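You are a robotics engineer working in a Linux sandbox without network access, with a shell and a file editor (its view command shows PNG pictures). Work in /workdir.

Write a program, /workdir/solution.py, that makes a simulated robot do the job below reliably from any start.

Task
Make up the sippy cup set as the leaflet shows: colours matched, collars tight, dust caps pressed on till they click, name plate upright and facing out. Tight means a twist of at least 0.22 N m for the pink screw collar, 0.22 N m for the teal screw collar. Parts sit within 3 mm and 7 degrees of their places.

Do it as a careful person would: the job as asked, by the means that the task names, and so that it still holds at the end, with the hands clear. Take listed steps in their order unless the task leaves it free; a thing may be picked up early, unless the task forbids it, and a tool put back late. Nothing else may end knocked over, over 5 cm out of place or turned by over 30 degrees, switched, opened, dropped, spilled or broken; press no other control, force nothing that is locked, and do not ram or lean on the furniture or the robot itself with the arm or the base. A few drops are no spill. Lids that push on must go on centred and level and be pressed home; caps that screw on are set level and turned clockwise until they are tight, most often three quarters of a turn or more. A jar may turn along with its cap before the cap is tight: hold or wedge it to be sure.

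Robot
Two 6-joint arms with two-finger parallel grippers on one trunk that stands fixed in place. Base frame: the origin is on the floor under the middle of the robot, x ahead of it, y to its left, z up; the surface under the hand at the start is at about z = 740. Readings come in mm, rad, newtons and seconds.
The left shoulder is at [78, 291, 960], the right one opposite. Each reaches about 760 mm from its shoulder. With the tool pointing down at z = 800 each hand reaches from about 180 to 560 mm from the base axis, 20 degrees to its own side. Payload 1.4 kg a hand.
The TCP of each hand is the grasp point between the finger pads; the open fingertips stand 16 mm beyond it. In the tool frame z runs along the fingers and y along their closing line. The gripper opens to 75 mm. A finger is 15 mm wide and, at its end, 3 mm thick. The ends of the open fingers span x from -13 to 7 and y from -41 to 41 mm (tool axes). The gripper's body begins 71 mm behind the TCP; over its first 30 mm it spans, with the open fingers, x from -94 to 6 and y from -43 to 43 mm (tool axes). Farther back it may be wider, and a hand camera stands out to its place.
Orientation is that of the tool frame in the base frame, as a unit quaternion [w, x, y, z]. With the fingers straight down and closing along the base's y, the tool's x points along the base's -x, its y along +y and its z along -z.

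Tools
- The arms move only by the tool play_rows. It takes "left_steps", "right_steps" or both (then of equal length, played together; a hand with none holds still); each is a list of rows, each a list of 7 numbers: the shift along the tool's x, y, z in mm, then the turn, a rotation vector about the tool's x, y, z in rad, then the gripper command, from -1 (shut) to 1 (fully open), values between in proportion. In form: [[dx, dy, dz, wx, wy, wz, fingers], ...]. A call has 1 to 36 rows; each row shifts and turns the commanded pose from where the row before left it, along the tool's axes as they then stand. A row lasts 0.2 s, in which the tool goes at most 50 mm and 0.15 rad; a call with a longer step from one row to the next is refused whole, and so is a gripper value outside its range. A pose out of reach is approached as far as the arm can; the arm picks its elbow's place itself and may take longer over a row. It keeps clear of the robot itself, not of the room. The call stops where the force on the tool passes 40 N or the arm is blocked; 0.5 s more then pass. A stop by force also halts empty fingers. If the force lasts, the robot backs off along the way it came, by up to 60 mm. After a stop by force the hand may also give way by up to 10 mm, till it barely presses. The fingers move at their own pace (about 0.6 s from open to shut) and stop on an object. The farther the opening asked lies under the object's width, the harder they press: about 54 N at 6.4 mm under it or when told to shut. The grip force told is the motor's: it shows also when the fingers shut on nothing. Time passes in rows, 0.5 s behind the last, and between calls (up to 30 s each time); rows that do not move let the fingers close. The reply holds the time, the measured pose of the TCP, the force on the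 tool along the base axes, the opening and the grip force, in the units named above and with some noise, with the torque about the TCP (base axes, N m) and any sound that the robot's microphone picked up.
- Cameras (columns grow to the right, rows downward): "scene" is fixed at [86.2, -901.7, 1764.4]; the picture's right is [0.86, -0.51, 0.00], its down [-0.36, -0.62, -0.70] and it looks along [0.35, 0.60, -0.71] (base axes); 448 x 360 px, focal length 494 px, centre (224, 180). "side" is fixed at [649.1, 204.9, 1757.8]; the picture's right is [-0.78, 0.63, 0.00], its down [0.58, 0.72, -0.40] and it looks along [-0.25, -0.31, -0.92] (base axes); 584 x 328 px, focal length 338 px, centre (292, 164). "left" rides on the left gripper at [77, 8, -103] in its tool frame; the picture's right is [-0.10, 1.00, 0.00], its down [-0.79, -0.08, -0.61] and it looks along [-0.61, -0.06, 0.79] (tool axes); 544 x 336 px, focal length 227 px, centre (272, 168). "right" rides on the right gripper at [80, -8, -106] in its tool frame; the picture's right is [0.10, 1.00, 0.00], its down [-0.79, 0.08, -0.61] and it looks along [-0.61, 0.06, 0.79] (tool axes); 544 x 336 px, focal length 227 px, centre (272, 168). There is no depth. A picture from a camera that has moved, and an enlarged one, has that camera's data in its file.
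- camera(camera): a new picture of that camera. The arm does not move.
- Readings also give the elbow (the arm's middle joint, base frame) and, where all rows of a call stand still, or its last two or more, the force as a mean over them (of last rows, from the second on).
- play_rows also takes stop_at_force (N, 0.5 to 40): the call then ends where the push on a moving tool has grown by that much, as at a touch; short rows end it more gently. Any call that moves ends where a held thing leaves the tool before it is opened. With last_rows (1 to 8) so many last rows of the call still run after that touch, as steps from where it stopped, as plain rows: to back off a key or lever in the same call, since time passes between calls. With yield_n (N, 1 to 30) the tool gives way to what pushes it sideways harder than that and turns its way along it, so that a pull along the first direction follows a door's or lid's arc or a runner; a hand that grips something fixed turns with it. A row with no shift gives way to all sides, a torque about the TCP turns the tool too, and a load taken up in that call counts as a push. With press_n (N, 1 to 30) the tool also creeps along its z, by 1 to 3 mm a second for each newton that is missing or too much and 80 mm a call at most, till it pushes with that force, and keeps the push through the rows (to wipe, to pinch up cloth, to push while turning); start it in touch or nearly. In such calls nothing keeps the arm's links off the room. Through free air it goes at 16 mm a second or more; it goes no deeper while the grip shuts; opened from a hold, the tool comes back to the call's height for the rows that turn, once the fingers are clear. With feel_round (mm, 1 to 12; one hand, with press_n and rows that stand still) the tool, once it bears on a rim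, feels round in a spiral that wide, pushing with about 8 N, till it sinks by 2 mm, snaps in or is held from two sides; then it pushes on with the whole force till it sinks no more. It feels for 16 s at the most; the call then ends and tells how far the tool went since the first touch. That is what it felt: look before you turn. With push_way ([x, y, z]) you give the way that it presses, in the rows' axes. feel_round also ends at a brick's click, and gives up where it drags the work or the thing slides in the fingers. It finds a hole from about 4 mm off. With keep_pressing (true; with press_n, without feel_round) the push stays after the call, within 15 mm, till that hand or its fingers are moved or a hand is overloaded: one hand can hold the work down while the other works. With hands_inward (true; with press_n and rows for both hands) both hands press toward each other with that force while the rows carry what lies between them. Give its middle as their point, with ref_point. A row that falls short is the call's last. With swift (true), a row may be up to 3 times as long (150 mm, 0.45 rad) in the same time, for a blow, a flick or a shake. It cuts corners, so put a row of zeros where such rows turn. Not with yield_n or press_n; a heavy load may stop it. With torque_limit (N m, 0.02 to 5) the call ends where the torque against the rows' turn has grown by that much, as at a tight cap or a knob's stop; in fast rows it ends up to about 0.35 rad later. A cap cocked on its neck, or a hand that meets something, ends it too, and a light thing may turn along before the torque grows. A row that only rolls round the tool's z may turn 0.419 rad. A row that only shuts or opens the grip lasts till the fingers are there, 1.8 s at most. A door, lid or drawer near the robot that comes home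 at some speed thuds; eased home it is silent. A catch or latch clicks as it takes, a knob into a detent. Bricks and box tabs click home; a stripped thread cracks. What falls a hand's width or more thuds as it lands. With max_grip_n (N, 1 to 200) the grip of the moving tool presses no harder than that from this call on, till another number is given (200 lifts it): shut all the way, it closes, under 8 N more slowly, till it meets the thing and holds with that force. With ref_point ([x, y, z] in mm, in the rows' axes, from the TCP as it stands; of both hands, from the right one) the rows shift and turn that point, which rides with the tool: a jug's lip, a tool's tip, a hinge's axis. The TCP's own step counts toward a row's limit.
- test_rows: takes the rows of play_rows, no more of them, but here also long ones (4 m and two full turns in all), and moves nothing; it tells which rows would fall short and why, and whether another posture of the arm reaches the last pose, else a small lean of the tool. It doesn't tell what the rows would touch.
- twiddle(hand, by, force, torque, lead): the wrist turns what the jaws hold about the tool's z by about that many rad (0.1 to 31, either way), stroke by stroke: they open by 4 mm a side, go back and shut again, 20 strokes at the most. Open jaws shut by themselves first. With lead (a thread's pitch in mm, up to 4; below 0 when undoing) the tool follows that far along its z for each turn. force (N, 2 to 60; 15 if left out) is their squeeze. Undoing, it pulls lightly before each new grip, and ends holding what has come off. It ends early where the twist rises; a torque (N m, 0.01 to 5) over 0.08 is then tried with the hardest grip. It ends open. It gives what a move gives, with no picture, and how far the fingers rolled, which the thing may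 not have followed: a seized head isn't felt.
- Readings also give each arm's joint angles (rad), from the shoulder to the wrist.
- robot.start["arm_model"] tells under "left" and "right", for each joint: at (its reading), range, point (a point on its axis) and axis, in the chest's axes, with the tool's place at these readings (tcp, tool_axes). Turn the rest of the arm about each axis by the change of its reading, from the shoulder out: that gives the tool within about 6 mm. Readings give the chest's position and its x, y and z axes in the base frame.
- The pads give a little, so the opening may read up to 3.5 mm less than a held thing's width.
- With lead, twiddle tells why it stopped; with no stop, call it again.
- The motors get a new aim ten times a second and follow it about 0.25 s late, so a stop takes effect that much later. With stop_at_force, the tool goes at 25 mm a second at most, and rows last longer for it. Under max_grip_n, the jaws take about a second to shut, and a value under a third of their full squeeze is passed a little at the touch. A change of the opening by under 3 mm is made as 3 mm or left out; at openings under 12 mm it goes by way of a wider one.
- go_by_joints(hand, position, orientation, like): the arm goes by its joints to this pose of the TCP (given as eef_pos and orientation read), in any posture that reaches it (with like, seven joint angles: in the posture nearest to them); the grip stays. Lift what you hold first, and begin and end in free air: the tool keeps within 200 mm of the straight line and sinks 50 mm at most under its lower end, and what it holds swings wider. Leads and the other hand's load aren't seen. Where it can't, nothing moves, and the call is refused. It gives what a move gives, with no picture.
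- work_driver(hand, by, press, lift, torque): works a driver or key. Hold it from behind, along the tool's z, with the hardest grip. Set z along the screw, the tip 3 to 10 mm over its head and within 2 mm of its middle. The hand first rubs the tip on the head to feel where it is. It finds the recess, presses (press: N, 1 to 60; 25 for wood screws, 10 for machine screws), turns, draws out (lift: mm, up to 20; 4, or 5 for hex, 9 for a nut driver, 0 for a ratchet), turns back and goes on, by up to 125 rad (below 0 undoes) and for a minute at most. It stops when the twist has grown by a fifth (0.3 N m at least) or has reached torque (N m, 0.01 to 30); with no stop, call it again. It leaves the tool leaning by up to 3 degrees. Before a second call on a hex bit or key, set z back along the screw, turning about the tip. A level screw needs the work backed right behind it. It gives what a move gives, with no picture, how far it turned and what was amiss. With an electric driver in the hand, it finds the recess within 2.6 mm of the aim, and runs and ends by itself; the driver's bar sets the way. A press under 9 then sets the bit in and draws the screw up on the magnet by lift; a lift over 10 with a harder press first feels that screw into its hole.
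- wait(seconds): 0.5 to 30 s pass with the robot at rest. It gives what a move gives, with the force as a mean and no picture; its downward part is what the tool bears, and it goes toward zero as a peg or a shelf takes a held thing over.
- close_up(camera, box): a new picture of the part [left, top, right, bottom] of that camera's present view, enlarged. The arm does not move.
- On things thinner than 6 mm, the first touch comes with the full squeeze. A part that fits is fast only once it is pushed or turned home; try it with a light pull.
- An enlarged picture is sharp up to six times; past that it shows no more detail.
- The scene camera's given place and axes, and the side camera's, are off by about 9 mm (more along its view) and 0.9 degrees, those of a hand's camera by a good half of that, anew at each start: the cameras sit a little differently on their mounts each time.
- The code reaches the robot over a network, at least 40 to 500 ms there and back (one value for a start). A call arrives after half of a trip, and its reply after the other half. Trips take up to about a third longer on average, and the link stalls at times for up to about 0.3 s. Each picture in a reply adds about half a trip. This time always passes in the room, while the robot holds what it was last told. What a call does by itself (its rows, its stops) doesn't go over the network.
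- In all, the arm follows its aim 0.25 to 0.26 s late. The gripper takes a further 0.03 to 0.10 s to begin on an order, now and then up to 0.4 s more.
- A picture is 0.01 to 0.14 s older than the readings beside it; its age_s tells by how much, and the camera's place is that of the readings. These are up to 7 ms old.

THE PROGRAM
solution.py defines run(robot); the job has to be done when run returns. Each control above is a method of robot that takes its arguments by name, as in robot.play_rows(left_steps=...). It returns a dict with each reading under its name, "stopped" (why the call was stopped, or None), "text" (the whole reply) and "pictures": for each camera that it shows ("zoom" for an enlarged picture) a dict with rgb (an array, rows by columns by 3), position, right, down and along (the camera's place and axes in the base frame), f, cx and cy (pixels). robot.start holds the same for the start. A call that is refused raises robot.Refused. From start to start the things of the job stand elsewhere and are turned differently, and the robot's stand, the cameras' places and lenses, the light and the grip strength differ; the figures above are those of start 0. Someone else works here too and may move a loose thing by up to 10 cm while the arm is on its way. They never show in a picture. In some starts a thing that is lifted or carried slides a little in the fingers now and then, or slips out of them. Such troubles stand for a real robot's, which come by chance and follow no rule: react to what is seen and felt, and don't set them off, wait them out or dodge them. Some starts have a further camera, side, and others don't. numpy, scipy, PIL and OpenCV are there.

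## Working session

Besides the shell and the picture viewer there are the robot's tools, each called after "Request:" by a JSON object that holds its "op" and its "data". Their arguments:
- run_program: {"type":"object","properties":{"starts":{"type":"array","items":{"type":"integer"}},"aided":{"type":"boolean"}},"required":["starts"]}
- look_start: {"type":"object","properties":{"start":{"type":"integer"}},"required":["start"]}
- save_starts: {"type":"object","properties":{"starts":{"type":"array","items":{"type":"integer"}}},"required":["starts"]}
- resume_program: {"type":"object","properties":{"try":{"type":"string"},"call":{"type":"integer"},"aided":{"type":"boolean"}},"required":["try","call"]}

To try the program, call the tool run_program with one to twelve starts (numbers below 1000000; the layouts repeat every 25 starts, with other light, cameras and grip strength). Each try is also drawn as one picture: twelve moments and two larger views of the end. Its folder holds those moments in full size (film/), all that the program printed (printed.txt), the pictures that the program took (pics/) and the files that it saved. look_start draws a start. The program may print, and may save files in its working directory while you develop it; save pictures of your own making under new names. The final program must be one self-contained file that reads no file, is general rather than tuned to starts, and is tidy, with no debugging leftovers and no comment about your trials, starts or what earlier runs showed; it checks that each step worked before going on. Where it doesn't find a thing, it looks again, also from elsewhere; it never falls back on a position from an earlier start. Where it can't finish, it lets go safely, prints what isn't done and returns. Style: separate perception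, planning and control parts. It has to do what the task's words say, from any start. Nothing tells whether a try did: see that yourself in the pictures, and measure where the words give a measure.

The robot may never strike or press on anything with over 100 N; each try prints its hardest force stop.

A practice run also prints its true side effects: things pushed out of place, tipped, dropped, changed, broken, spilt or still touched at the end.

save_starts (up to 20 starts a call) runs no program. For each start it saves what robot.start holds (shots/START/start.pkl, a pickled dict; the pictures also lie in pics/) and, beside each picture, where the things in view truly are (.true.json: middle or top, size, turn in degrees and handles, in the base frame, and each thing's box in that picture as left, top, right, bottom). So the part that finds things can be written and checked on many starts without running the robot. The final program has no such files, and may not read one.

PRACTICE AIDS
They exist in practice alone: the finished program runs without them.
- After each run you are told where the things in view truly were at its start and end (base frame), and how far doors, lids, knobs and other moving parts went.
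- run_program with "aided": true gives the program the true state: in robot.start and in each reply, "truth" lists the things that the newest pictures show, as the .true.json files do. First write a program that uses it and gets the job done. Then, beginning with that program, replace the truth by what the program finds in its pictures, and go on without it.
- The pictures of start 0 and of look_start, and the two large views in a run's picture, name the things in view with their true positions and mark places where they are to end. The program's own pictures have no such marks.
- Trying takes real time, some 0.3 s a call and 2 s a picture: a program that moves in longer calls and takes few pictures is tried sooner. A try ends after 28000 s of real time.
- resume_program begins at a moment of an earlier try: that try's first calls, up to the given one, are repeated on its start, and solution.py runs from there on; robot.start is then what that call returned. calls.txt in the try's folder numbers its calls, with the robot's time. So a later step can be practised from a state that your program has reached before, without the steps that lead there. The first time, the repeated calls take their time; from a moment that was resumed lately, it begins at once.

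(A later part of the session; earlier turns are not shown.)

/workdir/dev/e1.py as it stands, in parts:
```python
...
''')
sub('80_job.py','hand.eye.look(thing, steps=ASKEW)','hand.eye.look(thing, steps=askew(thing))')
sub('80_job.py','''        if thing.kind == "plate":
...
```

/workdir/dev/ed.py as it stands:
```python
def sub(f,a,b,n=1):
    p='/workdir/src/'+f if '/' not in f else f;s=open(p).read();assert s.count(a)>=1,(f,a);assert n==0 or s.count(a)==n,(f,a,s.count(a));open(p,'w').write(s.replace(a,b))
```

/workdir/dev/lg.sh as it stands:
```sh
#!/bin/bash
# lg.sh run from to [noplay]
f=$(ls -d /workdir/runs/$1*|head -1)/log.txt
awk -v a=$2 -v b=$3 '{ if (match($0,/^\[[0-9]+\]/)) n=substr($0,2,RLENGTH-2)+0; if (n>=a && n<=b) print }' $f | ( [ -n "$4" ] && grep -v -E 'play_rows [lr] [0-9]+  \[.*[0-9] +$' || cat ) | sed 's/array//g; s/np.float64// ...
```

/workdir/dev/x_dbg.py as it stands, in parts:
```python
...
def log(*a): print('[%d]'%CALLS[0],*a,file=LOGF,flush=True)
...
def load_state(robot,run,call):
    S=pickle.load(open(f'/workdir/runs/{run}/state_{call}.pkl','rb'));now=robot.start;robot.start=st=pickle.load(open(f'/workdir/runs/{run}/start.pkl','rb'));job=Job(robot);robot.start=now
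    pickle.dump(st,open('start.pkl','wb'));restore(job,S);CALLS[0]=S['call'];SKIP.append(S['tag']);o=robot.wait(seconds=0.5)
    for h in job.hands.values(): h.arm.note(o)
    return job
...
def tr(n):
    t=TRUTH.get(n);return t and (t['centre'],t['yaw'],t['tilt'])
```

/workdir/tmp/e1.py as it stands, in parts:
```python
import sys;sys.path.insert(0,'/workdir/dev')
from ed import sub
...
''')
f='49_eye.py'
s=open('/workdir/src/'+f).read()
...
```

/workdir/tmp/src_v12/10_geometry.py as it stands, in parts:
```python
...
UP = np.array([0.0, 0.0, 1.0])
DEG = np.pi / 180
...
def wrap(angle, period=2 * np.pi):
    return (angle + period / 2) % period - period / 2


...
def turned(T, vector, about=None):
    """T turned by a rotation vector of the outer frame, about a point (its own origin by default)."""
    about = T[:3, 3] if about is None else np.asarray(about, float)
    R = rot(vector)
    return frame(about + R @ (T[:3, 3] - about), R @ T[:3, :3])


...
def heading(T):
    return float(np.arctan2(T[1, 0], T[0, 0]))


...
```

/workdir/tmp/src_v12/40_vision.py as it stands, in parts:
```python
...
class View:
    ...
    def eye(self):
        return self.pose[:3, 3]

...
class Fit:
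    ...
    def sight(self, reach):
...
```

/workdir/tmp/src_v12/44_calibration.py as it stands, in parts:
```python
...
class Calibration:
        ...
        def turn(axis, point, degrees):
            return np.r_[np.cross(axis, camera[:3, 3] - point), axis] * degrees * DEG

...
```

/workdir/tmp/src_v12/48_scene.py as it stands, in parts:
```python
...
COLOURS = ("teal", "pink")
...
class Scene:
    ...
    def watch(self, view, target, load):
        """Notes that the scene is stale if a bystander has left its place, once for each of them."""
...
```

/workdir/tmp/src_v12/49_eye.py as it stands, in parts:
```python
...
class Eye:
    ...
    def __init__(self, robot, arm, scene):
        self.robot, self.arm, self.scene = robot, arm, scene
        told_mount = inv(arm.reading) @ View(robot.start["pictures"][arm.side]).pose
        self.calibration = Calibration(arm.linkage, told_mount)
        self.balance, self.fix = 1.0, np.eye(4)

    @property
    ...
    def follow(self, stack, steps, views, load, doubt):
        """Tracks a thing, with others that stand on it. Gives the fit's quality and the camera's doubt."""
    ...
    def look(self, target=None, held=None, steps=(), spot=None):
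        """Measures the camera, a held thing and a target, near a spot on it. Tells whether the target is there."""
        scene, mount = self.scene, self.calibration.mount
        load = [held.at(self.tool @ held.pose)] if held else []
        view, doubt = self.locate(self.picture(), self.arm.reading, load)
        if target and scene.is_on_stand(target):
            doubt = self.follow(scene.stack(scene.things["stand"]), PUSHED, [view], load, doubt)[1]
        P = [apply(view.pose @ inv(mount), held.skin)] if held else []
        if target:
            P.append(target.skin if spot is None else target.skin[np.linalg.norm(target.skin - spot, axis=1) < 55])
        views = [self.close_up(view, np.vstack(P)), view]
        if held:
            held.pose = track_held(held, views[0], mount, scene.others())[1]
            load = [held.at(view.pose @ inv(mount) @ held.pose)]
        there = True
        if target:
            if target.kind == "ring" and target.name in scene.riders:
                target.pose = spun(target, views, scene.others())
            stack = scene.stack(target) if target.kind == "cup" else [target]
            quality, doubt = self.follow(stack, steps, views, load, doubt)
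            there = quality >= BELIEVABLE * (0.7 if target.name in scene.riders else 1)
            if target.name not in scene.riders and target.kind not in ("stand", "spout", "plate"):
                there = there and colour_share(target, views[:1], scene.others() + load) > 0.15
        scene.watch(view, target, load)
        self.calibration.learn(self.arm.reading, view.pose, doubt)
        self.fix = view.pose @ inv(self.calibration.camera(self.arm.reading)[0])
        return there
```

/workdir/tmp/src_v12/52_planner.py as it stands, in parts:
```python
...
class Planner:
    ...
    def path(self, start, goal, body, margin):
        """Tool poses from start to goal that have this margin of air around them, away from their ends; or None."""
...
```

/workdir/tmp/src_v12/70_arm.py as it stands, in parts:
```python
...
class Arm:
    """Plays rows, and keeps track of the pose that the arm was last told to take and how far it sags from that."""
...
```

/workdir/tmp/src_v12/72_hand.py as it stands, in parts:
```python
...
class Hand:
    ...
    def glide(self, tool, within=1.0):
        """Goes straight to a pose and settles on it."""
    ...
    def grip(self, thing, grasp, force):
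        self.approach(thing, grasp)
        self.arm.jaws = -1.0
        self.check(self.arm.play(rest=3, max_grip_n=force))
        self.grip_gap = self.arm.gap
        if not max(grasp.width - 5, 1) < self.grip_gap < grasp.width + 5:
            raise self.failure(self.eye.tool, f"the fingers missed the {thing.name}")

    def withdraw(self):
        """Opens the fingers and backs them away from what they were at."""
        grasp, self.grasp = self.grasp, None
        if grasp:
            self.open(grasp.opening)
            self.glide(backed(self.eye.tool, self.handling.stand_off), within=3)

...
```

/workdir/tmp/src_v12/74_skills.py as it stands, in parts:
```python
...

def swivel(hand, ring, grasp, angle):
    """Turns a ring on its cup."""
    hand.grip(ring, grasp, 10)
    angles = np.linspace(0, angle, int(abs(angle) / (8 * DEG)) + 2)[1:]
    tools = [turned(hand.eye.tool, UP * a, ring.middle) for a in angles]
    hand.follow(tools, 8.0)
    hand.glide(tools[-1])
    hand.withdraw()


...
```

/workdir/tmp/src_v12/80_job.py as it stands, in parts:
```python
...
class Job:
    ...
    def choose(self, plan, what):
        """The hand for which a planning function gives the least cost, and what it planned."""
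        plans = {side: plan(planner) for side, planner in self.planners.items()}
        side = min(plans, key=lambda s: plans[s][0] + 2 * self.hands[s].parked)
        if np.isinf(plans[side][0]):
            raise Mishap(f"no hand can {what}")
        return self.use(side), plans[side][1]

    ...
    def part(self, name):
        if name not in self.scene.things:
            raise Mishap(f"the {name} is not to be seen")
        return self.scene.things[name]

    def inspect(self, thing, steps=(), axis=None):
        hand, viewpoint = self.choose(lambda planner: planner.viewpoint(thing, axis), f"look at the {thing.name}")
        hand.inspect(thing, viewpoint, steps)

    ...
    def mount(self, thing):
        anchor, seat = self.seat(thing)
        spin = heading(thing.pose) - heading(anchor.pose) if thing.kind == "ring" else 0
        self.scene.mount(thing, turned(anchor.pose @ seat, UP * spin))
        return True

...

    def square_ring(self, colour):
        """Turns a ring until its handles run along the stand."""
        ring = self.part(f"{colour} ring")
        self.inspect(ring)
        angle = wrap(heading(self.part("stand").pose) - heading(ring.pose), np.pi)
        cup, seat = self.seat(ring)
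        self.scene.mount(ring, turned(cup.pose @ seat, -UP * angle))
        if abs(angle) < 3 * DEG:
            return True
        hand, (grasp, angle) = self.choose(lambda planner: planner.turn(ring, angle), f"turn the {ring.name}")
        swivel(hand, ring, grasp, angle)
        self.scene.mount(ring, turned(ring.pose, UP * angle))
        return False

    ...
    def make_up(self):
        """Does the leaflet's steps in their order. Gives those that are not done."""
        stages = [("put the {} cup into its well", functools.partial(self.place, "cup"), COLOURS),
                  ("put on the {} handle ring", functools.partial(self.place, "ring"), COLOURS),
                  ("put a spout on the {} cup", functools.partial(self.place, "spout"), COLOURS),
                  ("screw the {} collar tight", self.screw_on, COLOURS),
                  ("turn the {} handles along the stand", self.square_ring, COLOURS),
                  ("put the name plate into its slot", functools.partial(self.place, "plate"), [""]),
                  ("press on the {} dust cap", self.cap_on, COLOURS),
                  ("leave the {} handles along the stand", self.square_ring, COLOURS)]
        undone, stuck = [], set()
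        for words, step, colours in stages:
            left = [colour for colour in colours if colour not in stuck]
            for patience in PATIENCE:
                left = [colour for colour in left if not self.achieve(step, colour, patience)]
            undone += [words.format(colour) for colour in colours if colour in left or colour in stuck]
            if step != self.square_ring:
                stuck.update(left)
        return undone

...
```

```bash
cd /workdir; W=190 dev/lg.sh 040_start211 0 9999 | awk '/ ring /&&/cup/&&/read/{sub(/^\[[0-9]+\]/,""); print prev " ::" $0; prev=""; next} /^\[[0-9]+\] [lr] [0-9]/{prev=$0; next} {print}' | sed 's/gap//; s/max_grip_n//' | cut -c1-190 | head -70
```

```text
[1238] wait r 0 {'seconds': 0.5} [522.4 -449.1 899.4] F [-3.5 3.3 -0.1] M [0.02 0.01 0.01]  75.1 0.1 
[1238] > inspect pink ring
[1238] > travel 'right' [518.3 -322.4 897.6]
[1239] r 14 [533.4 -317.6 894.3] F [0.1 -0.7 2.9] M [0.01 -0.04 0.05]  75.1 0.0  :: ring [551.0 -296.0 829.0] -86.0 0 cup [553.0 -296.0 816.0] 125.0 0 read -136.6
[1241] look r dtool [-0.1 0.1 -0.3] | pink ring 0.48 [-1.1 0.8 0.7 -0.1 -0 1.1] [540.9 -298.8 848.4] | stand 0.45 [0.5 0.3 -0.5]
[1241] > swivel 'pink ring' 130 28 0 0 -5
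[1241] > approach 'right' 'pink ring' 130 28 0 0 [542  -299.6 847.7] 0
[1241] > travel 'right' [521  -318.9 906.3]
[1242] r 7 [532.4 -315.3 903 ] F [-6.6 2 -0.9] M [0.02 -0.06 0.0]  75.1 0.0  :: ring [551.0 -296.0 829.0] -86.0 0 cup [553.0 -296.0 816.0] 125.0 0 read -139.6
[1244] look r dtool [-1.5 0.3 0.2] | pink ring 0.44 [-0.8 1 0.3 -0 -0.4 2.1] [540.4 -298.2 848 ] | stand 0.55 [0.5 0.3 1.1]
[1245] r 4 [542.4 -302.5 874.3] F [3.9 -1.1 0.9] M [0.03 0.06 0.03]  75.1 0.0  :: ring [551.0 -296.0 829.0] -86.0 0 cup [553.0 -296.0 816.0] 125.0 0 read -139.0
[1247] look r dtool [-0.5 -1.3 -0.3] | pink ring 0.49 [-0.7 1 0.4 -0 -0.3 1.9] [540.7 -297.8 848.1] | stand 0.51 [0.4 0.4 0.2]
[1248] r 3 [547.9 -296.4 860.7] F [-6.2 0.7 0 ] M [0.05 0.05 0.03]  75.1 0.0  :: ring [551.0 -296.0 829.0] -86.0 0 cup [553.0 -296.0 816.0] 125.0 0 read -138.9
[1249] r 3 {'': 10} [548.7 -297.2 860.1] F [2.7 -0.3 1.7] M [0.0 0.04 -0.03]  56.7 12.1  :: ring [553.0 -294.0 829.0] -90.0 0 cup [552.0 -295.0 816.0] 123.0 0 read -139.0
[1250] r 2 [548.3 -297 858.9] F [7.2 -0.8 2 ] M [0.08 0.1 0.08]  57.0 11.9  :: ring [553.0 -295.0 828.0] -95.0 0 cup [552.0 -295.0 816.0] 118.0 0 read -144.1
[1250] > withdraw right
[1251] r 2 [548.4 -297.2 858.8] F [2.3 -0.8 1.8] M [0.03 -0.01 0.03]  74.8 0.1  :: ring [553.0 -295.0 829.0] -95.0 0 cup [552.0 -295.0 816.0] 118.0 0 read -144.2
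[1252] r 5 [533.3 -314.1 900 ] F [4 -0.4 -1.1] M [-0.06 0.02 -0.02]  74.8 0.1  :: ring [553.0 -295.0 829.0] -95.0 0 cup [552.0 -295.0 816.0] 118.0 0 read -144.8
[1253] r 2 [530.7 -312 902.8] F [1.5 -0.3 -1.9] M [-0.05 -0.04 -0.05]  74.8 0.0  :: ring [553.0 -295.0 829.0] -95.0 0 cup [552.0 -295.0 816.0] 118.0 0 read -144.4
[1253] > inspect pink ring
[1253] > travel 'right' [518.3 -320.3 898 ]
[1254] r 5 [529.1 -316.3 895.6] F [5.3 -1.6 -0.3] M [-0.03 0.01 -0.05]  74.8 0.1  :: ring [553.0 -295.0 829.0] -95.0 0 cup [552.0 -295.0 816.0] 118.0 0 read -137.5
[1256] look r dtool [-0.1 0.2 -0.8] | pink ring 0.48 [1.6 0.2 0.2 -0 0.3 -1 ] [541.9 -298.2 848.4] | stand 0.47 [-0.5 -0.6 -0.1]
[1256] > swivel 'pink ring' 130 28 0 0 5
[1256] > approach 'right' 'pink ring' 130 28 0 0 [541  -299.4 847.8] 0
[1256] > travel 'right' [517.2 -315.2 906.4]
[1257] r 5 [530.3 -311.3 906 ] F [-6.1 1 -0.7] M [0.03 -0.04 0.03]  74.8 0.1  :: ring [553.0 -295.0 829.0] -95.0 0 cup [552.0 -295.0 816.0] 118.0 0 read -147.6
[1259] look r dtool [-0 -0.9 -0.3] | pink ring 0.48 [1 1.1 0.4 0 -0.1 0.2] [542 -297.7 848.2] | stand 0.58 [-0.2 0.6 -0.2]
[1260] r 4 [541.5 -299.4 872.8] F [-6.2 -0.4 -0.2] M [0.0 0.01 0.06]  74.8 0.0  :: ring [553.0 -295.0 829.0] -95.0 0 cup [552.0 -295.0 816.0] 118.0 0 read -148.4
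[1261] r 2 [545.2 -299.9 871.8] F [1.8 -1.2 -0.4] M [0.06 0.04 0.02]  74.8 0.1  :: ring [553.0 -295.0 829.0] -95.0 0 cup [552.0 -295.0 816.0] 118.0 0 read -148.1
[1262] r 2 [545 -300.1 872.3] F [5.5 -0.9 0.8] M [0.03 0.02 0.02]  74.8 0.0  :: ring [553.0 -295.0 829.0] -95.0 0 cup [552.0 -295.0 816.0] 118.0 0 read -148.1
[1264] look r dtool [-0.3 -0.7 -0.5] | pink ring 0.5 [1.1 1.1 0.4 0 -0.1 0.2] [542.3 -297.6 848.2] | stand 0.57 [0.3 0.1 0.1]
[1265] r 2 [549.2 -296.4 864.4] F [0.9 -0.1 0.9] M [0.01 0.06 -0.01]  74.8 0.0  :: ring [553.0 -295.0 829.0] -95.0 0 cup [552.0 -295.0 816.0] 118.0 0 read -148.0
[1266] r 2 [550.2 -294.9 861.2] F [-1.5 -0.9 -0.1] M [0.02 0.05 0.05]  74.8 0.0  :: ring [553.0 -295.0 829.0] -95.0 0 cup [552.0 -295.0 816.0] 118.0 0 read -147.8
[1267] r 3 {'': 10} [550 -295.2 860.9] F [-1 -0.6 0.4] M [0.01 -0.02 -0.02]  57.5 8.0  :: ring [551.0 -296.0 829.0] -90.0 0 cup [552.0 -295.0 816.0] 118.0 0 read -147.8
[1268] r 2 [550.9 -296.4 860.6] F [-6 0.9 0.5] M [-0.05 -0.04 -0.03]  57.5 8.0  :: ring [552.0 -296.0 829.0] -85.0 0 cup [553.0 -296.0 816.0] 122.0 0 read -143.3
[1269] r 2 [550.9 -296 860.6] F [-7.7 0.7 0 ] M [0.02 -0.03 -0.06]  57.5 8.0  :: ring [552.0 -296.0 829.0] -85.0 0 cup [553.0 -296.0 816.0] 122.0 0 read -143.3
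[1270] r 2 [550.7 -296.9 860.5] F [-4.7 0.1 0.8] M [-0.03 -0.01 -0.06]  57.5 8.0  :: ring [552.0 -296.0 829.0] -85.0 0 cup [553.0 -296.0 816.0] 122.0 0 read -142.8
[1271] r 2 [550.9 -295.8 860.2] F [-6 -0.1 0.8] M [-0.03 -0.08 -0.03]  57.5 8.7  :: ring [552.0 -296.0 829.0] -85.0 0 cup [553.0 -296.0 816.0] 122.0 0 read -142.7
[1272] r 2 [550.9 -295.8 860.2] F [-5.5 0.4 1.1] M [0.0 -0.07 -0.06]  57.5 8.1  :: ring [552.0 -296.0 829.0] -85.0 0 cup [553.0 -296.0 816.0] 122.0 0 read -142.7
[1273] r 2 [550.9 -295.8 860.2] F [-4.8 1 1.6] M [-0.01 -0.05 -0.03]  57.5 8.0  :: ring [552.0 -296.0 829.0] -85.0 0 cup [553.0 -296.0 816.0] 122.0 0 read -142.7
[1274] r 2 [550.7 -295.3 860.5] F [-3.5 0.9 0.1] M [-0.02 -0.06 -0.04]  57.5 8.0  :: ring [552.0 -296.0 829.0] -85.0 0 cup [553.0 -296.0 816.0] 122.0 0 read -142.7
[1274] > withdraw right
[1275] r 2 [550 -294.9 860.8] F [-6.1 0.7 -0.5] M [-0.04 -0.02 -0.01]  75.1 0.1  :: ring [552.0 -296.0 829.0] -85.0 0 cup [553.0 -296.0 816.0] 122.0 0 read -142.9
[1276] r 5 [532.9 -311.4 900.8] F [0.1 0.5 -2.4] M [-0.04 -0.02 -0.03]  75.1 0.1  :: ring [552.0 -296.0 829.0] -85.0 0 cup [553.0 -296.0 816.0] 122.0 0 read -143.2
[1276] > inspect pink ring
[1276] > travel 'right' [519.7 -320.1 898.1]
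[1277] r 6 [529.1 -315.1 898 ] F [2.1 -1 0.6] M [-0.02 0.04 -0.06]  75.1 0.1  :: ring [552.0 -296.0 829.0] -85.0 0 cup [553.0 -296.0 816.0] 122.0 0 read -137.3
[1279] look r dtool [-0.1 -0 -0.1] | pink ring 0.47 [-1.3 -1.1 0.1 -0.2 -0 -1.3] [540.9 -299.3 848.3] | stand 0.49 [0.1 -0.6 0.1]
[1279] > swivel 'pink ring' 130 28 0 0 -5
[1279] > approach 'right' 'pink ring' 130 28 0 0 [541.1 -299.3 847.8] 0
[1279] > travel 'right' [520.5 -318.9 906.4]
[1280] r 5 [532.8 -316.2 907 ] F [-6.2 0.9 -1.1] M [0.05 -0.04 0.05]  75.1 0.0  :: ring [552.0 -296.0 829.0] -85.0 0 cup [553.0 -296.0 816.0] 122.0 0 read -137.7
[1282] look r dtool [-0.4 -1.4 -0.3] | pink ring 0.46 [-0.2 0.2 0 0.1 -0.2 0.5] [540.9 -298.6 847.9] | stand 0.58 [-0.4 0.6 -0.3]
[1283] r 4 [543.4 -301.1 875.9] F [-1.4 -0.7 1.7] M [0.03 0.03 0.02]  75.1 0.1  :: ring [552.0 -296.0 829.0] -85.0 0 cup [553.0 -296.0 816.0] 122.0 0 read -137.7
[1284] r 2 [543.8 -302.4 871.8] F [-3.5 -0.2 0.9] M [0.0 -0.01 0.05]  75.1 0.0  :: ring [552.0 -296.0 829.0] -85.0 0 cup [553.0 -296.0 816.0] 122.0 0 read -138.1
[1286] look r dtool [0.2 0.9 0.1] | pink ring 0.5 [-0 0.3 0.1 -0 -0.1 0.4] [541.1 -298.6 847.9] | stand 0.57 [0.2 -0.1 0.1]
[1287] r 2 [547.4 -296.8 861.1] F [-1.2 0.2 1.6] M [0.0 0.04 0.06]  75.1 0.0  :: ring [552.0 -296.0 829.0] -85.0 0 cup [553.0 -296.0 816.0] 122.0 0 read -138.2
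[1288] r 2 [548.4 -297.3 859.6] F [-2 0.4 1.4] M [0.02 0.08 0.0]  75.1 0.1  :: ring [552.0 -296.0 829.0] -85.0 0 cup [553.0 -296.0 816.0] 122.0 0 read -138.0
[1289] r 3 {'': 10} [549.5 -298.1 858.2] F [6.5 -0.2 1.8] M [0.01 0.1 0.01]  57.0 14.0  :: ring [552.0 -297.0 829.0] -84.0 0 cup [553.0 -296.0 816.0] 123.0 0 read -137.8
[1290] r 2 [549.5 -297.4 857.2] F [6.4 -1.2 3.3] M [0.01 0.07 0.05]  57.0 13.8  :: ring [552.0 -296.0 828.0] -100.0 0 cup [553.0 -296.0 816.0] 120.0 0 read -142.3
[1290] > withdraw right
[1291] r 2 [549.8 -297.7 856.8] F [3.3 -0.9 0.4] M [0.06 0.03 0.06]  75.1 0.1  :: ring [552.0 -296.0 829.0] -100.0 0 cup [553.0 -296.0 816.0] 120.0 0 read -142.3
[1292] r 5 [533.9 -315 896.2] F [2 0 -1.7] M [-0.02 -0.05 -0.02]  75.1 0.1  :: ring [552.0 -296.0 829.0] -100.0 0 cup [553.0 -296.0 816.0] 120.0 0 read -142.9
[1293] r 2 [532.3 -314.4 901.7] F [-0.9 0.5 -1.7] M [-0.04 -0.02 -0.03]  75.1 0.0  :: ring [552.0 -296.0 829.0] -100.0 0 cup [553.0 -296.0 816.0] 120.0 0 read -142.3
[1293] > inspect pink ring
[1293] > travel 'right' [518.6 -321.1 897.9]
[1294] r 4 [528.3 -317.1 895 ] F [6.9 -1.7 -0.2] M [-0.01 0.1 -0.02]  75.1 0.1  :: ring [552.0 -296.0 829.0] -100.0 0 cup [553.0 -296.0 816.0] 120.0 0 read -137.9
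[1296] look r dtool [-0.3 0.7 -0.4] | pink ring 0.46 [0.2 0.2 0.4 -0.2 -0.1 -1.5] [541.6 -299.2 848.4] | stand 0.49 [0.9 -0.8 0.5]
[1296] > swivel 'pink ring' 130 28 0 0 10
```

```bash
cd /workdir; cat > tmp/e2.py <<'E'
import sys;sys.path.insert(0,'/workdir/dev')
from ed import sub
sub('74_skills.py','''    """Turns a ring on its cup."""
    hand.grip(ring, grasp, 10)
    angles = np.linspace(0, angle, int(abs(angle) / (8 * DEG)) + 2)[1:]
    tools = [turned(hand.eye.tool, UP * a, ring.middle) for a in angles]
    hand.follow(tools, 8.0)
    hand.glide(tools[-1])
    hand.withdraw()
''','''    """Turns a ring on its cup. It may roll between the fingers, so they make up for that by sight."""
    goal = heading(ring.pose) + angle
    hand.grip(ring, grasp, 10)
    for _ in range(3):
        angles = np.linspace(0, angle, int(abs(angle) / (8 * DEG)) + 2)[1:]
        tools = [turned(hand.eye.tool, UP * a, ring.middle) for a in angles]
        hand.follow(tools, 8.0)
        hand.glide(tools[-1])
        hand.scene.mount(ring, turned(ring.pose, UP * angle))
        seen = hand.eye.look(ring)
        angle = np.clip(wrap(goal - heading(ring.pose), np.pi), -9 * DEG, 9 * DEG)
        if not seen or abs(angle) < 2 * DEG:
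            break
    hand.withdraw()
''')
sub('80_job.py','''        swivel(hand, ring, grasp, angle)
        self.scene.mount(ring, turned(ring.pose, UP * angle))
''','''        swivel(hand, ring, grasp, angle)
''')
sub('49_eye.py','''        self.balance, self.fix = 1.0, np.eye(4)
''','''        self.balance, self.fix, self.last_seen = 1.0, np.eye(4), None
''')
sub('49_eye.py','''        """Measures the camera, a held thing and a target, near a spot on it. Tells whether the target is there."""
''','''        """Measures the camera, a held thing and a target, near a spot on it. Tells whether the target is there.

        A weaker fit will do for a part of the set, and for what the look before has shown.
        """
''')
sub('49_eye.py','''(0.7 if target.name in scene.riders else 1)''','''(0.7 if target.name in scene.riders or target is self.last_seen else 1)''')
sub('49_eye.py','''        scene.watch(view, target, load)
''','''        self.last_seen = target if there else None
        scene.watch(view, target, load)
''')
E
python3 tmp/e2.py; awk 'length>120' src/*.py; cat > dev/x_9.py <<'E'
_play=Arm.play
def play(self,*a,**k):
    r=_play(self,*a,**k);log('      ring',tr('pink handle ring')[1],tr('teal handle ring')[1],'read %.1f'%(heading(self.reading)/DEG));return r
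Arm.play=play
def main(robot):
    job=load_state(robot,'038_start211',1237)
    for colour,kick in (('pink',0),('teal',-12),('pink',25),('teal',9),('pink',-7)):
        ring=job.part(colour+' ring')
        if kick:
            job.inspect(ring);job.scene.mount(ring,ring.pose);hand,(g,a)=job.choose(lambda p:p.turn(ring,kick*DEG),'x');swivel(hand,ring,g,a)
        log('STEP',colour)
        for i in range(4):
            if job.square_ring(colour): break
        log('DONE',colour,i,tr(colour+' handle ring'))
E
python3 dev/build.py 99 dev/x_dbg.py dev/x_9.py
```

```text
2781 lines
```

Request:
{"op": "resume_program", "data": {"try": "038_start211", "call": 1237, "aided": true}}

```text
start 211: the program ran to its end; ended at 1943 s after 221 calls; force stops 0; side effects: none; picture: runs/041_start211/film.png
truly, at the start (base frame, mm): bamboo gift stand middle [536.0, -365.0, 762.0], turned -90.0 degrees; pink sippy cup middle [584.0, -175.0, 804.0], turned 153.0 degrees; pink handle ring middle [532.0, 219.0, 766.0], turned 4.0 degrees; drinking spout middle [636.0, 92.0, 758.0], turned -131.0 degrees; teal sippy cup middle [486.0, -117.0, 804.0], turned -163.0 degrees; teal handle ring middle [423.0, -11.0, 779.0], turned -90.0 degrees; drinking spout middle [414.0, 217.0, 763.0], turned -123.0 degrees; name plate middle [415.0, -435.0, 772.0], turned -90.0 degrees; pink screw collar middle [387.0, -128.0, 759.0], turned 163.0 degrees; pink dust cap middle [583.0, 12.0, 766.0], turned -87.0 degrees; teal screw collar middle [391.0, -214.0, 759.0], turned 101.0 degrees; teal dust cap middle [349.0, -351.0, 757.0], turned 128.0 degrees; wooden block middle [423.0, -11.0, 776.0], turned -90.0 degrees; wooden block middle [423.0, 137.0, 776.0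], turned -90.0 degrees; black kit board middle [485.0, -165.0, 751.0], turned -90.0 degrees
truly, at the end (base frame, mm): bamboo gift stand middle [544.0, -364.0, 762.0], turned -90.0 degrees; pink sippy cup middle [551.0, -296.0, 816.0], turned 115.0 degrees; pink handle ring middle [551.0, -297.0, 829.0], turned -92.0 degrees; teal sippy cup middle [552.0, -432.0, 816.0], turned 164.0 degrees; teal handle ring middle [551.0, -432.0, 829.0], turned -90.0 degrees; name plate middle [502.0, -363.0, 784.0], turned -90.0 degrees; pink screw collar middle [551.0, -296.0, 871.0], turned -108.0 degrees; pink dust cap middle [551.0, -296.0, 894.0], turned -96.0 degrees; teal screw collar middle [552.0, -432.0, 871.0], turned -121.0 degrees; teal dust cap middle [552.0, -432.0, 894.0], turned 111.0 degrees; black kit board middle [487.0, -165.0, 751.0], turned -90.0 degrees; sippy cup leaflet middle [837.0, -258.0, 873.0], turned -92.0 degrees; wooden block middle [424.0, -11.0, 776.0], turned -90.0 degrees; wooden block middle [424.0, 137.0, 776.0], turned -90.0 degrees
```

```bash
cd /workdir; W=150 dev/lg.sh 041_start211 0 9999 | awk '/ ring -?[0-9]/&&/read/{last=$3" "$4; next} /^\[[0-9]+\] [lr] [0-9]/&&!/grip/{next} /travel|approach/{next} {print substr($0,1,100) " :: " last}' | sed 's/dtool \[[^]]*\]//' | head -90
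```

```text
[1238] wait r 0 {'seconds': 0.5} [522.6 -449 899.4] F [-2.8 2.3 0.6] M [-0.01 0.05 -0.01] gap 75.1 0 :: 
[1238] STEP pink :: 
[1238] > inspect pink ring :: 
[1241] look r  | pink ring 0.5 [-1.1 0.8 0.8 -0.1 -0.2 2.3] [540.5 -298.9 848.5 :: -86.0 -88.0
[1241] > swivel 'pink ring' 130 28 0 0 -3 :: -86.0 -88.0
[1244] look r  | pink ring 0.46 [-0.8 1 0.3 -0.1 -0.3 0.9] [540.5 -298.2 848 ] | :: -86.0 -88.0
[1249] look r  | pink ring 0.49 [-0.7 1 0.4 -0.1 -0.3 0.6] [540.7 -297.9 848.2]  :: -86.0 -88.0
[1257] r 3 {'max_grip_n': 10} [549 -296.6 860.6] F [5.3 -1 2 ] M [-0.02 0.13 -0.02] gap 57.0 12.4  :: -86.0 -88.0
[1260] look r  | pink ring 0.44 [1.8 0.4 0 0.1 0.3 -2.5] [542.3 -297.1 848.1] | st :: -92.0 -88.0
[1267] look r  | pink ring 0.46 [-0.2 -0.2 -0 -0.2 0.2 -0.4] [542 -297 848.] | st :: -90.0 -88.0
[1267] > withdraw right :: -90.0 -88.0
[1270] > inspect pink ring :: -90.0 -92.0
[1273] look r  | pink ring 0.48 [-0.1 -0.2 0.1 -0.2 0 -1 ] [541.1 -297.8 848.3] :: -90.0 -92.0
[1273] DONE pink 1 [552.0 -294.0 829.0] -90.0 0 :: -90.0 -92.0
[1273] > inspect teal ring :: -90.0 -92.0
[1276] look r  | teal ring 0.48 [1.6 0.3 -0.1 0.1 -0.1 1.3] [537.8 -435.2 847.6] :: -90.0 -92.0
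[1276] > swivel 'teal ring' 114 28 0 0 -12 :: -90.0 -92.0
[1279] look r  | teal ring 0.46 [-0.5 -0.4 0 -0.1 -0.2 0.1] [537.9 -434.5 847. :: -90.0 -92.0
[1282] look r  | teal ring 0.47 [-0.6 -0.4 0.1 -0.1 -0.1 0 ] [537.7 -434.8 847. :: -90.0 -92.0
[1285] r 3 {'max_grip_n': 10} [550.5 -432.1 860.3] F [1.2 -1.4 1.4] M [0.0 0.04 -0.04] gap 57.8 10.4 :: -90.0 -92.0
[1291] look r  | teal ring 0.43 [1.5 0.2 0.3 -0.8 -2.1 -2.6] [539.8 -434.7 848 ]  :: -90.0 -107.0
[1294] look r  | teal ring 0.45 [0 -0.1 0.2 -0.2 -0.5 -0.3] [539.7 -435.1 848.2] :: -90.0 -105.0
[1294] > withdraw right :: -90.0 -105.0
[1297] STEP teal :: -90.0 -104.0
[1297] > inspect teal ring :: -90.0 -104.0
[1300] look r  | teal ring 0.34 [0.4 0.5 -0.3 0.4 0.8 1.7] [539.2 -434.2 847.7 :: -90.0 -104.0
[1300] > swivel 'teal ring' 130 28 0 0 15 :: -90.0 -104.0
[1303] look r  | teal ring 0.49 [1.2 0.4 0.2 0 -0.4 0.8] [538 -434.1 848 ] | st :: -90.0 -104.0
[1308] look r  | teal ring 0.51 [1.2 0.4 0.1 -0 -0.4 1 ] [537.8 -434.5 847.9] | st :: -90.0 -104.0
[1312] r 3 {'max_grip_n': 10} [548.2 -432.6 861.5] F [1.1 -0.1 0.5] M [-0.01 -0.06 0.01] gap 57.0 13 :: -90.0 -104.0
[1320] look r  | teal ring 0.45 [-0.2 0.5 0 -0.4 -0.4 1.2] [537.6 -433.5 847.9] :: -90.0 -89.0
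[1320] > withdraw right :: -90.0 -89.0
[1323] > inspect teal ring :: -90.0 -89.0
[1326] look r  | teal ring 0.49 [-0.1 -0.1 -0.2 0 0.4 0.3] [536.7 -433.4 847.7]  :: -90.0 -89.0
[1326] DONE teal 1 [551.0 -432.0 829.0] -89.0 0 :: -90.0 -89.0
[1326] > inspect pink ring :: -90.0 -89.0
[1329] look r  | pink ring 0.49 [0.9 1.2 0.6 -0.1 0.2 0.4] [541.6 -297.3 848.3]  :: -90.0 -89.0
[1329] > swivel 'pink ring' 122 28 0 0 25 :: -90.0 -89.0
[1332] look r  | pink ring 0.5 [-0 -0.1 -0.2 0.3 -0.1 0.4] [541.7 -297.2 848.1] |  :: -90.0 -89.0
[1337] look r  | pink ring 0.51 [-0.1 -0.2 -0 0.3 -0.1 0.4] [541.7 -297.4 848. :: -90.0 -89.0
[1342] r 3 {'max_grip_n': 10} [550.5 -294.4 861.3] F [2.6 -1.3 1.6] M [0.02 0.07 0.02] gap 57.8 9.6  :: -90.0 -89.0
[1352] look r  | pink ring 0.47 [0 0.2 0.1 -0.2 0.2 -0 ] [541.9 -297.2 848.3] |  :: -62.0 -89.0
[1355] look r  | pink ring 0.46 [-0 -0.2 -0.1 -0.1 0.1 0.7] [541.9 -297.5 848.2] :: -65.0 -88.0
[1355] > withdraw right :: -65.0 -88.0
[1357] STEP pink :: -65.0 -88.0
[1357] > inspect pink ring :: -65.0 -88.0
[1360] look r  | pink ring 0.45 [-0.2 -0.6 0.1 -0 -0.1 0.3] [541.3 -298.4 848.4] :: -65.0 -88.0
[1360] > swivel 'pink ring' 122 28 0 0 -25 :: -65.0 -88.0
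[1363] look r  | pink ring 0.46 [0.7 1 0.7 -0 0.3 0.2] [541.8 -297.6 848.4] | s :: -65.0 -88.0
[1367] look r  | pink ring 0.5 [0.7 0.9 0.7 -0.1 0.4 0.1] [541.9 -297.3 848.4]  :: -65.0 -88.0
[1371] r 3 {'max_grip_n': 10} [549.6 -297.9 861.7] F [-3.8 -0.6 0.5] M [0.02 -0.08 -0.01] gap 57.2 1 :: -65.0 -88.0
[1377] look r  | pink ring 0.46 [1.1 0.8 0.7 -0.3 -0.1 -0.6] [542.7 -296.7 849. :: -82.0 -88.0
[1380] look r  | pink ring 0.45 [-0.7 -0.9 -0.8 0.2 -0.1 0.5] [541.8 -297.8 848. :: -90.0 -88.0
[1380] > withdraw right :: -90.0 -88.0
[1382] > inspect pink ring :: -90.0 -88.0
[1385] look r  | pink ring 0.49 [-1 -1.1 -0.6 0.1 -0.1 -0.3] [541.5 -297.9 848.5] | :: -90.0 -88.0
[1385] DONE pink 1 [552.0 -295.0 829.0] -90.0 0 :: -90.0 -88.0
[1385] > inspect teal ring :: -90.0 -88.0
[1388] look r  | teal ring 0.44 [-0 -0 -0.1 0.2 0.2 1.1] [535.6 -433.8 847.7] |  :: -90.0 -88.0
[1388] > swivel 'teal ring' 122 28 0 0 9 :: -90.0 -88.0
[1392] look r  | teal ring 0.47 [-0.2 0.1 -0.1 0 -0.2 0.1] [536.1 -433.9 847.6 :: -90.0 -88.0
[1397] look r  | teal ring 0.48 [-0.1 0 -0.1 0.1 -0.1 0.1] [536.2 -433.9 847.6]  :: -90.0 -88.0
[1400] r 3 {'max_grip_n': 10} [545.9 -433.5 860.4] F [-7 2.5 0.1] M [0.0 -0.03 0.03] gap 57.5 13.7  :: -90.0 -88.0
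[1410] look r  | teal ring 0.45 [0.6 0.1 -0.1 -0.3 -0.3 -1.2] [537 -433.3 847.6 :: -86.0 -80.0
[1410] > withdraw right :: -86.0 -80.0
[1413] STEP teal :: -86.0 -80.0
[1413] > inspect teal ring :: -86.0 -80.0
[1416] look r  | teal ring 0.4 [1.3 0.1 0.5 -0.1 0.4 1.8] [536.6 -434 848.1] |  :: -86.0 -80.0
[1416] > swivel 'teal ring' 122 28 0 0 -10 :: -86.0 -80.0
[1419] look r  | teal ring 0.45 [0.8 0.3 0.6 -0.1 0.2 0.1] [537.2 -434.1 848.4] :: -86.0 -80.0
[1423] look r  | teal ring 0.48 [0.1 -0.1 -0.1 0.2 -0.4 -0 ] [536.7 -433.7 847 :: -86.0 -80.0
[1426] r 3 {'max_grip_n': 10} [548.3 -432.3 858.8] F [6.1 -2.2 1.3] M [0.06 0.07 0.0] gap 57.8 11.8  :: -86.0 -80.0
[1430] look r  | teal ring 0.46 [0.5 0 0.1 0.2 0.4 -0.1] [537.2 -434 847.8] | s :: -86.0 -90.0
[1430] > withdraw right :: -86.0 -90.0
[1432] > inspect teal ring :: -86.0 -90.0
[1435] look r  | teal ring 0.37 [1.5 0.6 -0 0.1 -0.5 0.7] [536.6 -433.9 847.7] | st :: -86.0 -90.0
[1435] DONE teal 1 [551.0 -432.0 829.0] -90.0 0 :: -86.0 -90.0
[1435] > inspect pink ring :: -86.0 -90.0
[1438] look r  | pink ring 0.49 [-0.7 0.7 0.7 -0.1 0.2 1.9] [539.6 -297.9 848.4] :: -86.0 -90.0
[1438] > swivel 'pink ring' 130 28 0 0 -7 :: -86.0 -90.0
[1441] look r  | pink ring 0.43 [-0.4 -0.1 0 0.1 0 -0.2] [539.6 -297.6 848.4] |  :: -86.0 -90.0
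[1444] look r  | pink ring 0.49 [-0 0.1 -0.2 0.1 0.1 -0.1] [539.8 -297.5 848.2] :: -86.0 -90.0
[1450] r 3 {'max_grip_n': 10} [547.2 -296.5 860.8] F [6.5 -0.6 1.6] M [0.0 0.12 -0.01] gap 57.0 13.0 :: -86.0 -90.0
[1453] look r  | pink ring 0.48 [0.3 -0.8 0.2 -0.6 -0.3 -1.6] [540.2 -298.4 848. :: -91.0 -90.0
[1453] > withdraw right :: -91.0 -90.0
[1455] STEP pink :: -92.0 -90.0
[1455] > inspect pink ring :: -92.0 -90.0
[1458] look r  | pink ring 0.41 [0.1 -1.7 0.4 -0.3 0 -2.3] [540.3 -299.9 848.5] |  :: -92.0 -90.0
[1458] DONE pink 0 [551.0 -297.0 829.0] -92.0 0 :: -92.0 -90.0
[1458] T 936.9462370872498 cpu 122.929777621 :: -92.0 -90.0
```

```bash
cd /workdir; cat > tmp/e3.py <<'E'
import sys;sys.path.insert(0,'/workdir/dev')
from ed import sub
f='80_job.py'
sub(f,'''    def square_ring(self, colour):
        """Turns a ring until its handles run along the stand."""
        ring = self.part(f"{colour} ring")
        self.inspect(ring)
''','''    def square_rings(self, _):
        """Turns the rings until their handles run along the stand. Turning one may jog the other."""
        rings = [self.part(name) for name in self.scene.riders]
        return all([self.square(ring) for ring in rings if ring.kind == "ring"])

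    def square(self, ring):
        self.inspect(ring)
''')
sub(f,'''("turn the {} handles along the stand", self.square_ring, COLOURS)''','''("turn {} handles along the stand", self.square_rings, ["all"])''')
sub(f,'''("leave the {} handles along the stand", self.square_ring, COLOURS)''','''("leave {} handles along the stand", self.square_rings, ["all"])''')
sub(f,'if step != self.square_ring:','if step != self.square_rings:')
E
python3 tmp/e3.py; sed -n 118,140p src/80_job.py; cat src/46_finding.py
```

```text
        spin = heading(thing.pose) - heading(anchor.pose) if thing.kind == "ring" else 0
        self.scene.mount(thing, turned(anchor.pose @ seat, UP * spin))
        return True

    def put_by(self, hand, pose):
        anchor = support(pose, self.scene)
        thing = hand.set_down(anchor, inv(anchor.pose) @ pose)
        if not hand.eye.look(thing, steps=() if thing.kind == "plate" else askew(thing)):
            self.scene.stale = True
        elif thing.kind != "plate":
            self.scene.put(stood(thing, self.scene.others(thing)))

    def screw_on(self, colour):
        name = f"{colour} collar"
        if name not in self.scene.riders:
            self.threads[colour] = Thread()
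        if not self.place("collar", colour):
            return False
        collar, cup, thread = self.part(name), self.part(f"{colour} cup"), self.threads[colour]
        hand, (grasp, angle) = self.choose(lambda planner: planner.turn(collar, -STROKE), f"turn the {name}")
        screw(hand, collar, grasp, -angle, thread)
        hand.look(collar)
        height = (collar.pose - cup.pose)[2, 3]
# ======================================================================
# Perception: finding a thing in located pictures, however it lies.
# ======================================================================

# How each kind can come to rest: its tilt about its own x in degrees, and how many headings to try.
RESTS = {
    "stand": [(0, 72)],
    "block": [(0, 1)],
    "cup": [(0, 1), (70, 16), (90, 16), (180, 1)],
    "ring": [(0, 24), (35, 18), (62, 24), (180, 24)],
    "spout": [(0, 1), (22, 6), (50, 8), (120, 12)],
    "collar": [(0, 1), (18, 6), (90, 8), (162, 6), (180, 1)],
    "cap": [(0, 1), (20, 6), (90, 8), (160, 6), (180, 1)],
    "plate": [(90, 24), (-90, 24)],
}
CELL = 6.0
CELLS = np.stack(np.meshgrid(np.arange(180, 800, CELL), np.arange(-720, 720, CELL), [0], indexing="ij"), -1)[:, :, 0]


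def clearance(P, things, table=True, enough=50.0):
    """How far each point is from these things and the table, up to enough."""
    gaps = np.minimum(P[..., 2] - TABLE_Z, enough) if table else np.full(P.shape[:-1], float(enough))
    for thing in things:
        offset = P - thing.middle
        near = np.einsum("...i,...i", offset, offset) < (thing.shape.radius + enough) ** 2
        if near.any():
            gaps[near] = np.minimum(gaps[near], thing.distance(P[near]))
    return gaps


def colour_map(views, colour, z):
    """For each cell of the table, the share of views that show this colour at height z."""
    P = CELLS + [0, 0, z]
    votes, seen = np.zeros(P.shape[:2]), np.full(P.shape[:2], 0.6)
    for view in views:
        uv, depth = view.project(P)
        weight = view.shows(P) * (depth < 520)
        votes += weight * view.sample(view.tint(colour), uv)
        seen += weight
    return votes / seen


class Clutter:
    """The big cream things at the back of the table (the leaflet, baskets), as a wall that slopes away."""

    RIM_HEIGHT, MARGIN = 85.0, 4.0

    def __init__(self, views):
        cream = (colour_map(views, "cream", BOARD_Z) > 0.4) & (CELLS[..., 0] > 350)
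        labels = ndimage.label(ndimage.binary_opening(cream, np.ones((3, 3))))[0]
        zone = np.zeros(cream.shape, np.uint8)
        for label in range(1, labels.max() + 1):
            cells = np.argwhere(labels == label)[:, ::-1].astype(np.int32)
            if np.ptp(cells, axis=0).max() * CELL > 100:
                cv2.fillConvexPoly(zone, cv2.convexHull(cells), 1)
        zone = np.maximum.accumulate(zone, axis=0)
        zone[-1] = 1
        self.outside = (ndimage.distance_transform_edt(1 - zone) - ndimage.distance_transform_edt(zone)) * CELL

    def beside(self, P):
        cell = np.clip(np.round((P[..., :2] - CELLS[0, 0, :2]) / CELL), 0, np.array(CELLS.shape[:2]) - 1).astype(int)
        return self.outside[cell[..., 0], cell[..., 1]]

    def distance(self, P):
        return self.beside(P) - self.MARGIN + np.maximum(P[..., 2] - TABLE_Z - self.RIM_HEIGHT, 0) * 0.6


def hunches(thing, views, others, clutter, most=5):
    """Places where a patch of the thing's colour and size shows from most sides, the likeliest first."""
    size = min(thing.shape.radius, 60) / CELL
    patches = []
    for z in TABLE_Z + np.array([10, 20] if thing.kind == "spout" else [12, 30, 55]):
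        share = colour_map(views, thing.colour, z) ** 2 * (clearance(CELLS + [0, 0, z], others) > 2)
        around = cv2.GaussianBlur(share, (0, 0), size * 1.3)
        patches.append(cv2.GaussianBlur(share * (clutter.outside > 2 * CELL), (0, 0), size / 2) - around)
    patch = np.max(patches, axis=0)
    peaks = (patch == ndimage.maximum_filter(patch, 7)) & (patch > max(0.001, 0.05 * patch.max()))
    return CELLS[peaks][np.argsort(-patch[peaks])[:most]] + [0, 0, TABLE_Z + 30]


def best_views(views, place, others, most=4):
    """The views that show most of the room about a place, and from near."""
    P = place + np.array(list(itertools.product((-20, 0, 20), (-20, 0, 20), (-8, 12))))
    worth = np.array([v.sees(P, others).mean() ** 2 * v.f ** 0.5 / length(v.eye - place) for v in views])
    return [views[i] for i in np.argsort(-worth)[:most] if worth[i] > 0.15 * worth.max()]


def paint(thing, view):
    """Sample points of a thing, and the colour that they should have in this view."""
    P = thing.shape.sparse
    P = apply(thing.pose, P[P[:, 2] < CUP_SHOULDER - 8])
    from_behind = thing.kind == "plate" and apply(inv(thing.pose), view.eye)[1] > 0
    return P, "wood" if from_behind else thing.colour


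def colour_share(thing, views, others):
    right, seen = 0.0, 10.0
    for view in views:
        P, colour = paint(thing, view)
        P = P[view.sees(P, [other for other in others if other.name != thing.name])]
        if len(P):
            right, seen = right + view.sample(view.tint(colour), view.project(P)[0]).sum(), seen + len(P)
    return right / seen


def best_step(thing, steps, views, others=(), blur=2.0):
    """Of many small steps, the one that best lays a thing on the edges and on its colour: the score and the pose."""
    edges, colours, edge_count, colour_count = np.zeros(len(steps)), np.zeros(len(steps)), 3, 10
    pivot = thing.hub[:3, 3]
    for view in views:
        zoom = view.f / 230
        P, T = thing.outline(view, others, (7 + thing.shape.radius / 12) * zoom ** 0.7)
        if len(P):
            edges += edge_scores(view, P, T, stepped(P, steps, pivot), blur * zoom ** 0.7)
            edge_count += len(P)
        P, colour = paint(thing, view)
        P = P[:60][view.sees(P[:60], others)]
        if len(P):
            colours += view.sample(view.tint(colour), view.project(stepped(P, steps, pivot))[0]).sum(1)
            colour_count += len(P)
    scores = edges / edge_count + 0.7 * colours / colour_count
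    return scores.max(), thing.after(steps[scores.argmax()])


def settled(thing, doubt, views, others=(), reach=3.0):
    """Fits a thing that may be as far from its pose as the doubt says. Gives the fit's quality and the thing."""
    for share in (0.5, 0.25):
        thing = thing.at(best_step(thing, draws(doubt * share ** 2, 500), views, others, 1.5)[1], doubt)
    return Fit(views, [thing], others).run(reach).quality(thing), thing


def rough_pose(thing, tilt, count, place, levels, views):
    """The best pose near a place, on one of these levels, for one way that the thing can rest; and its score."""
    grid = np.arange(-24, 25, 4.0) * (3.5 if thing.kind == "stand" else 1.5 if thing.shape.radius > 50 else 1)
    steps = np.array(list(itertools.product(grid, grid, np.subtract(levels, TABLE_Z), [0], [0], [0])))
    trials = []
    for yaw in np.arange(count if thing.kind != "ring" or tilt % 180 else count // 2) * 2 * np.pi / count:
        R = rot(UP * yaw) @ rot([tilt * DEG, 0, 0])
        foot = np.r_[(place - R @ thing.shape.middle)[:2], TABLE_Z - (thing.shape.skin @ R[2]).min()]
        trials.append(best_step(thing.at(frame(foot, R)), steps, views))
    return max(trials, key=lambda r: r[0])


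def landed(thing, views, others):
    """The thing moved away from the cameras by as much as it floats, since blur makes it look too near."""
    away = unit(sum(unit(thing.middle - view.eye) for view in views))
    gap = np.clip(clearance(thing.skin, others).min(), 0, 9)
    return thing.at(shifted(thing.pose, away * gap / max(-away[2], 0.6)))


def stood(thing, others):
    """The thing with its doubt, and set exactly level where it plainly stands on a level."""
    if lean(thing.pose) < 7 * DEG and thing.kind not in ("ring", "plate"):
        for level in (TABLE_Z, BOARD_Z):
            pose = turned(thing.pose, rotvec(rot_between(thing.pose[:3, 2], UP)), thing.middle)
            if abs(pose[2, 3] - level) < 3:
                pose[2, 3] = level
                gap = clearance(thing.at(pose).skin, [o for o in others if o.kind == "board"]).min()
                if abs(gap) < 0.5:
                    return thing.at(pose, spread((2.5, 2.5, 0.1), (0.05, 0.05, 2)))
    return thing.at(thing.pose, spread(2, 3))


def rated(thing, views, others):
    """Fits a thing from very near its pose. Gives how believable the fit is, and the thing."""
    quality = Fit(views, [thing], others).run(2).quality(thing)
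    if any(other.kind == thing.kind and length(other.middle - thing.middle) < 20 for other in others):
        return 0.0, thing
    gap = clearance(thing.skin, others).min()
    hover = max(abs(gap) if thing.kind == "block" else gap, TABLE_Z - thing.skin[:, 2].min())
    plain = {"spout": 0.3, "plate": 0.3, "cup": 0.45}.get(thing.kind, 0.6)
    usual = 1.0 if lean(thing.pose) < 35 * DEG else 0.8
    return usual * quality * min(1, colour_share(thing, views, others) / plain) * ramp(hover, 14, 3), thing


def judge(thing, views, others, reach, turn):
    """Fits and rates a thing from a rough pose, or from an exact one if reach is 0."""
    if not reach:
        return rated(thing, views, others)
    thing = settled(thing, spread(reach, turn), views, others, reach * 0.6)[1]
    return max((rated(stood(guess, others), views, others) for guess in (thing, landed(thing, views, others))),
               key=lambda r: r[0])


def candidates(thing, views, others, places):
    """Believable poses of a thing near these places, with their scores, the best first."""
    rough = []
    for place in places:
        near, levels = best_views(views, place, others), [TABLE_Z, BOARD_Z]
        levels += [t.pose[2, 3] + STAND_SIZE[2] for t in others if t.kind == "stand" and t.distance(place[None]) < 20]
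        for tilt, count in RESTS[thing.kind] if near else ():
            score, pose = rough_pose(thing, tilt, count, place, levels, near)
            rough.append((score * (1.2 if tilt < 30 else 1), pose, near))
    rough = sorted(rough, key=lambda r: -r[0])[:8]
    reach, turn = {"stand": (12, 3), "block": (6, 3)}.get(thing.kind, (6, 12))
    return sorted((judge(thing.at(pose), near, others, reach, turn) for _, pose, near in rough), key=lambda r: -r[0])
```

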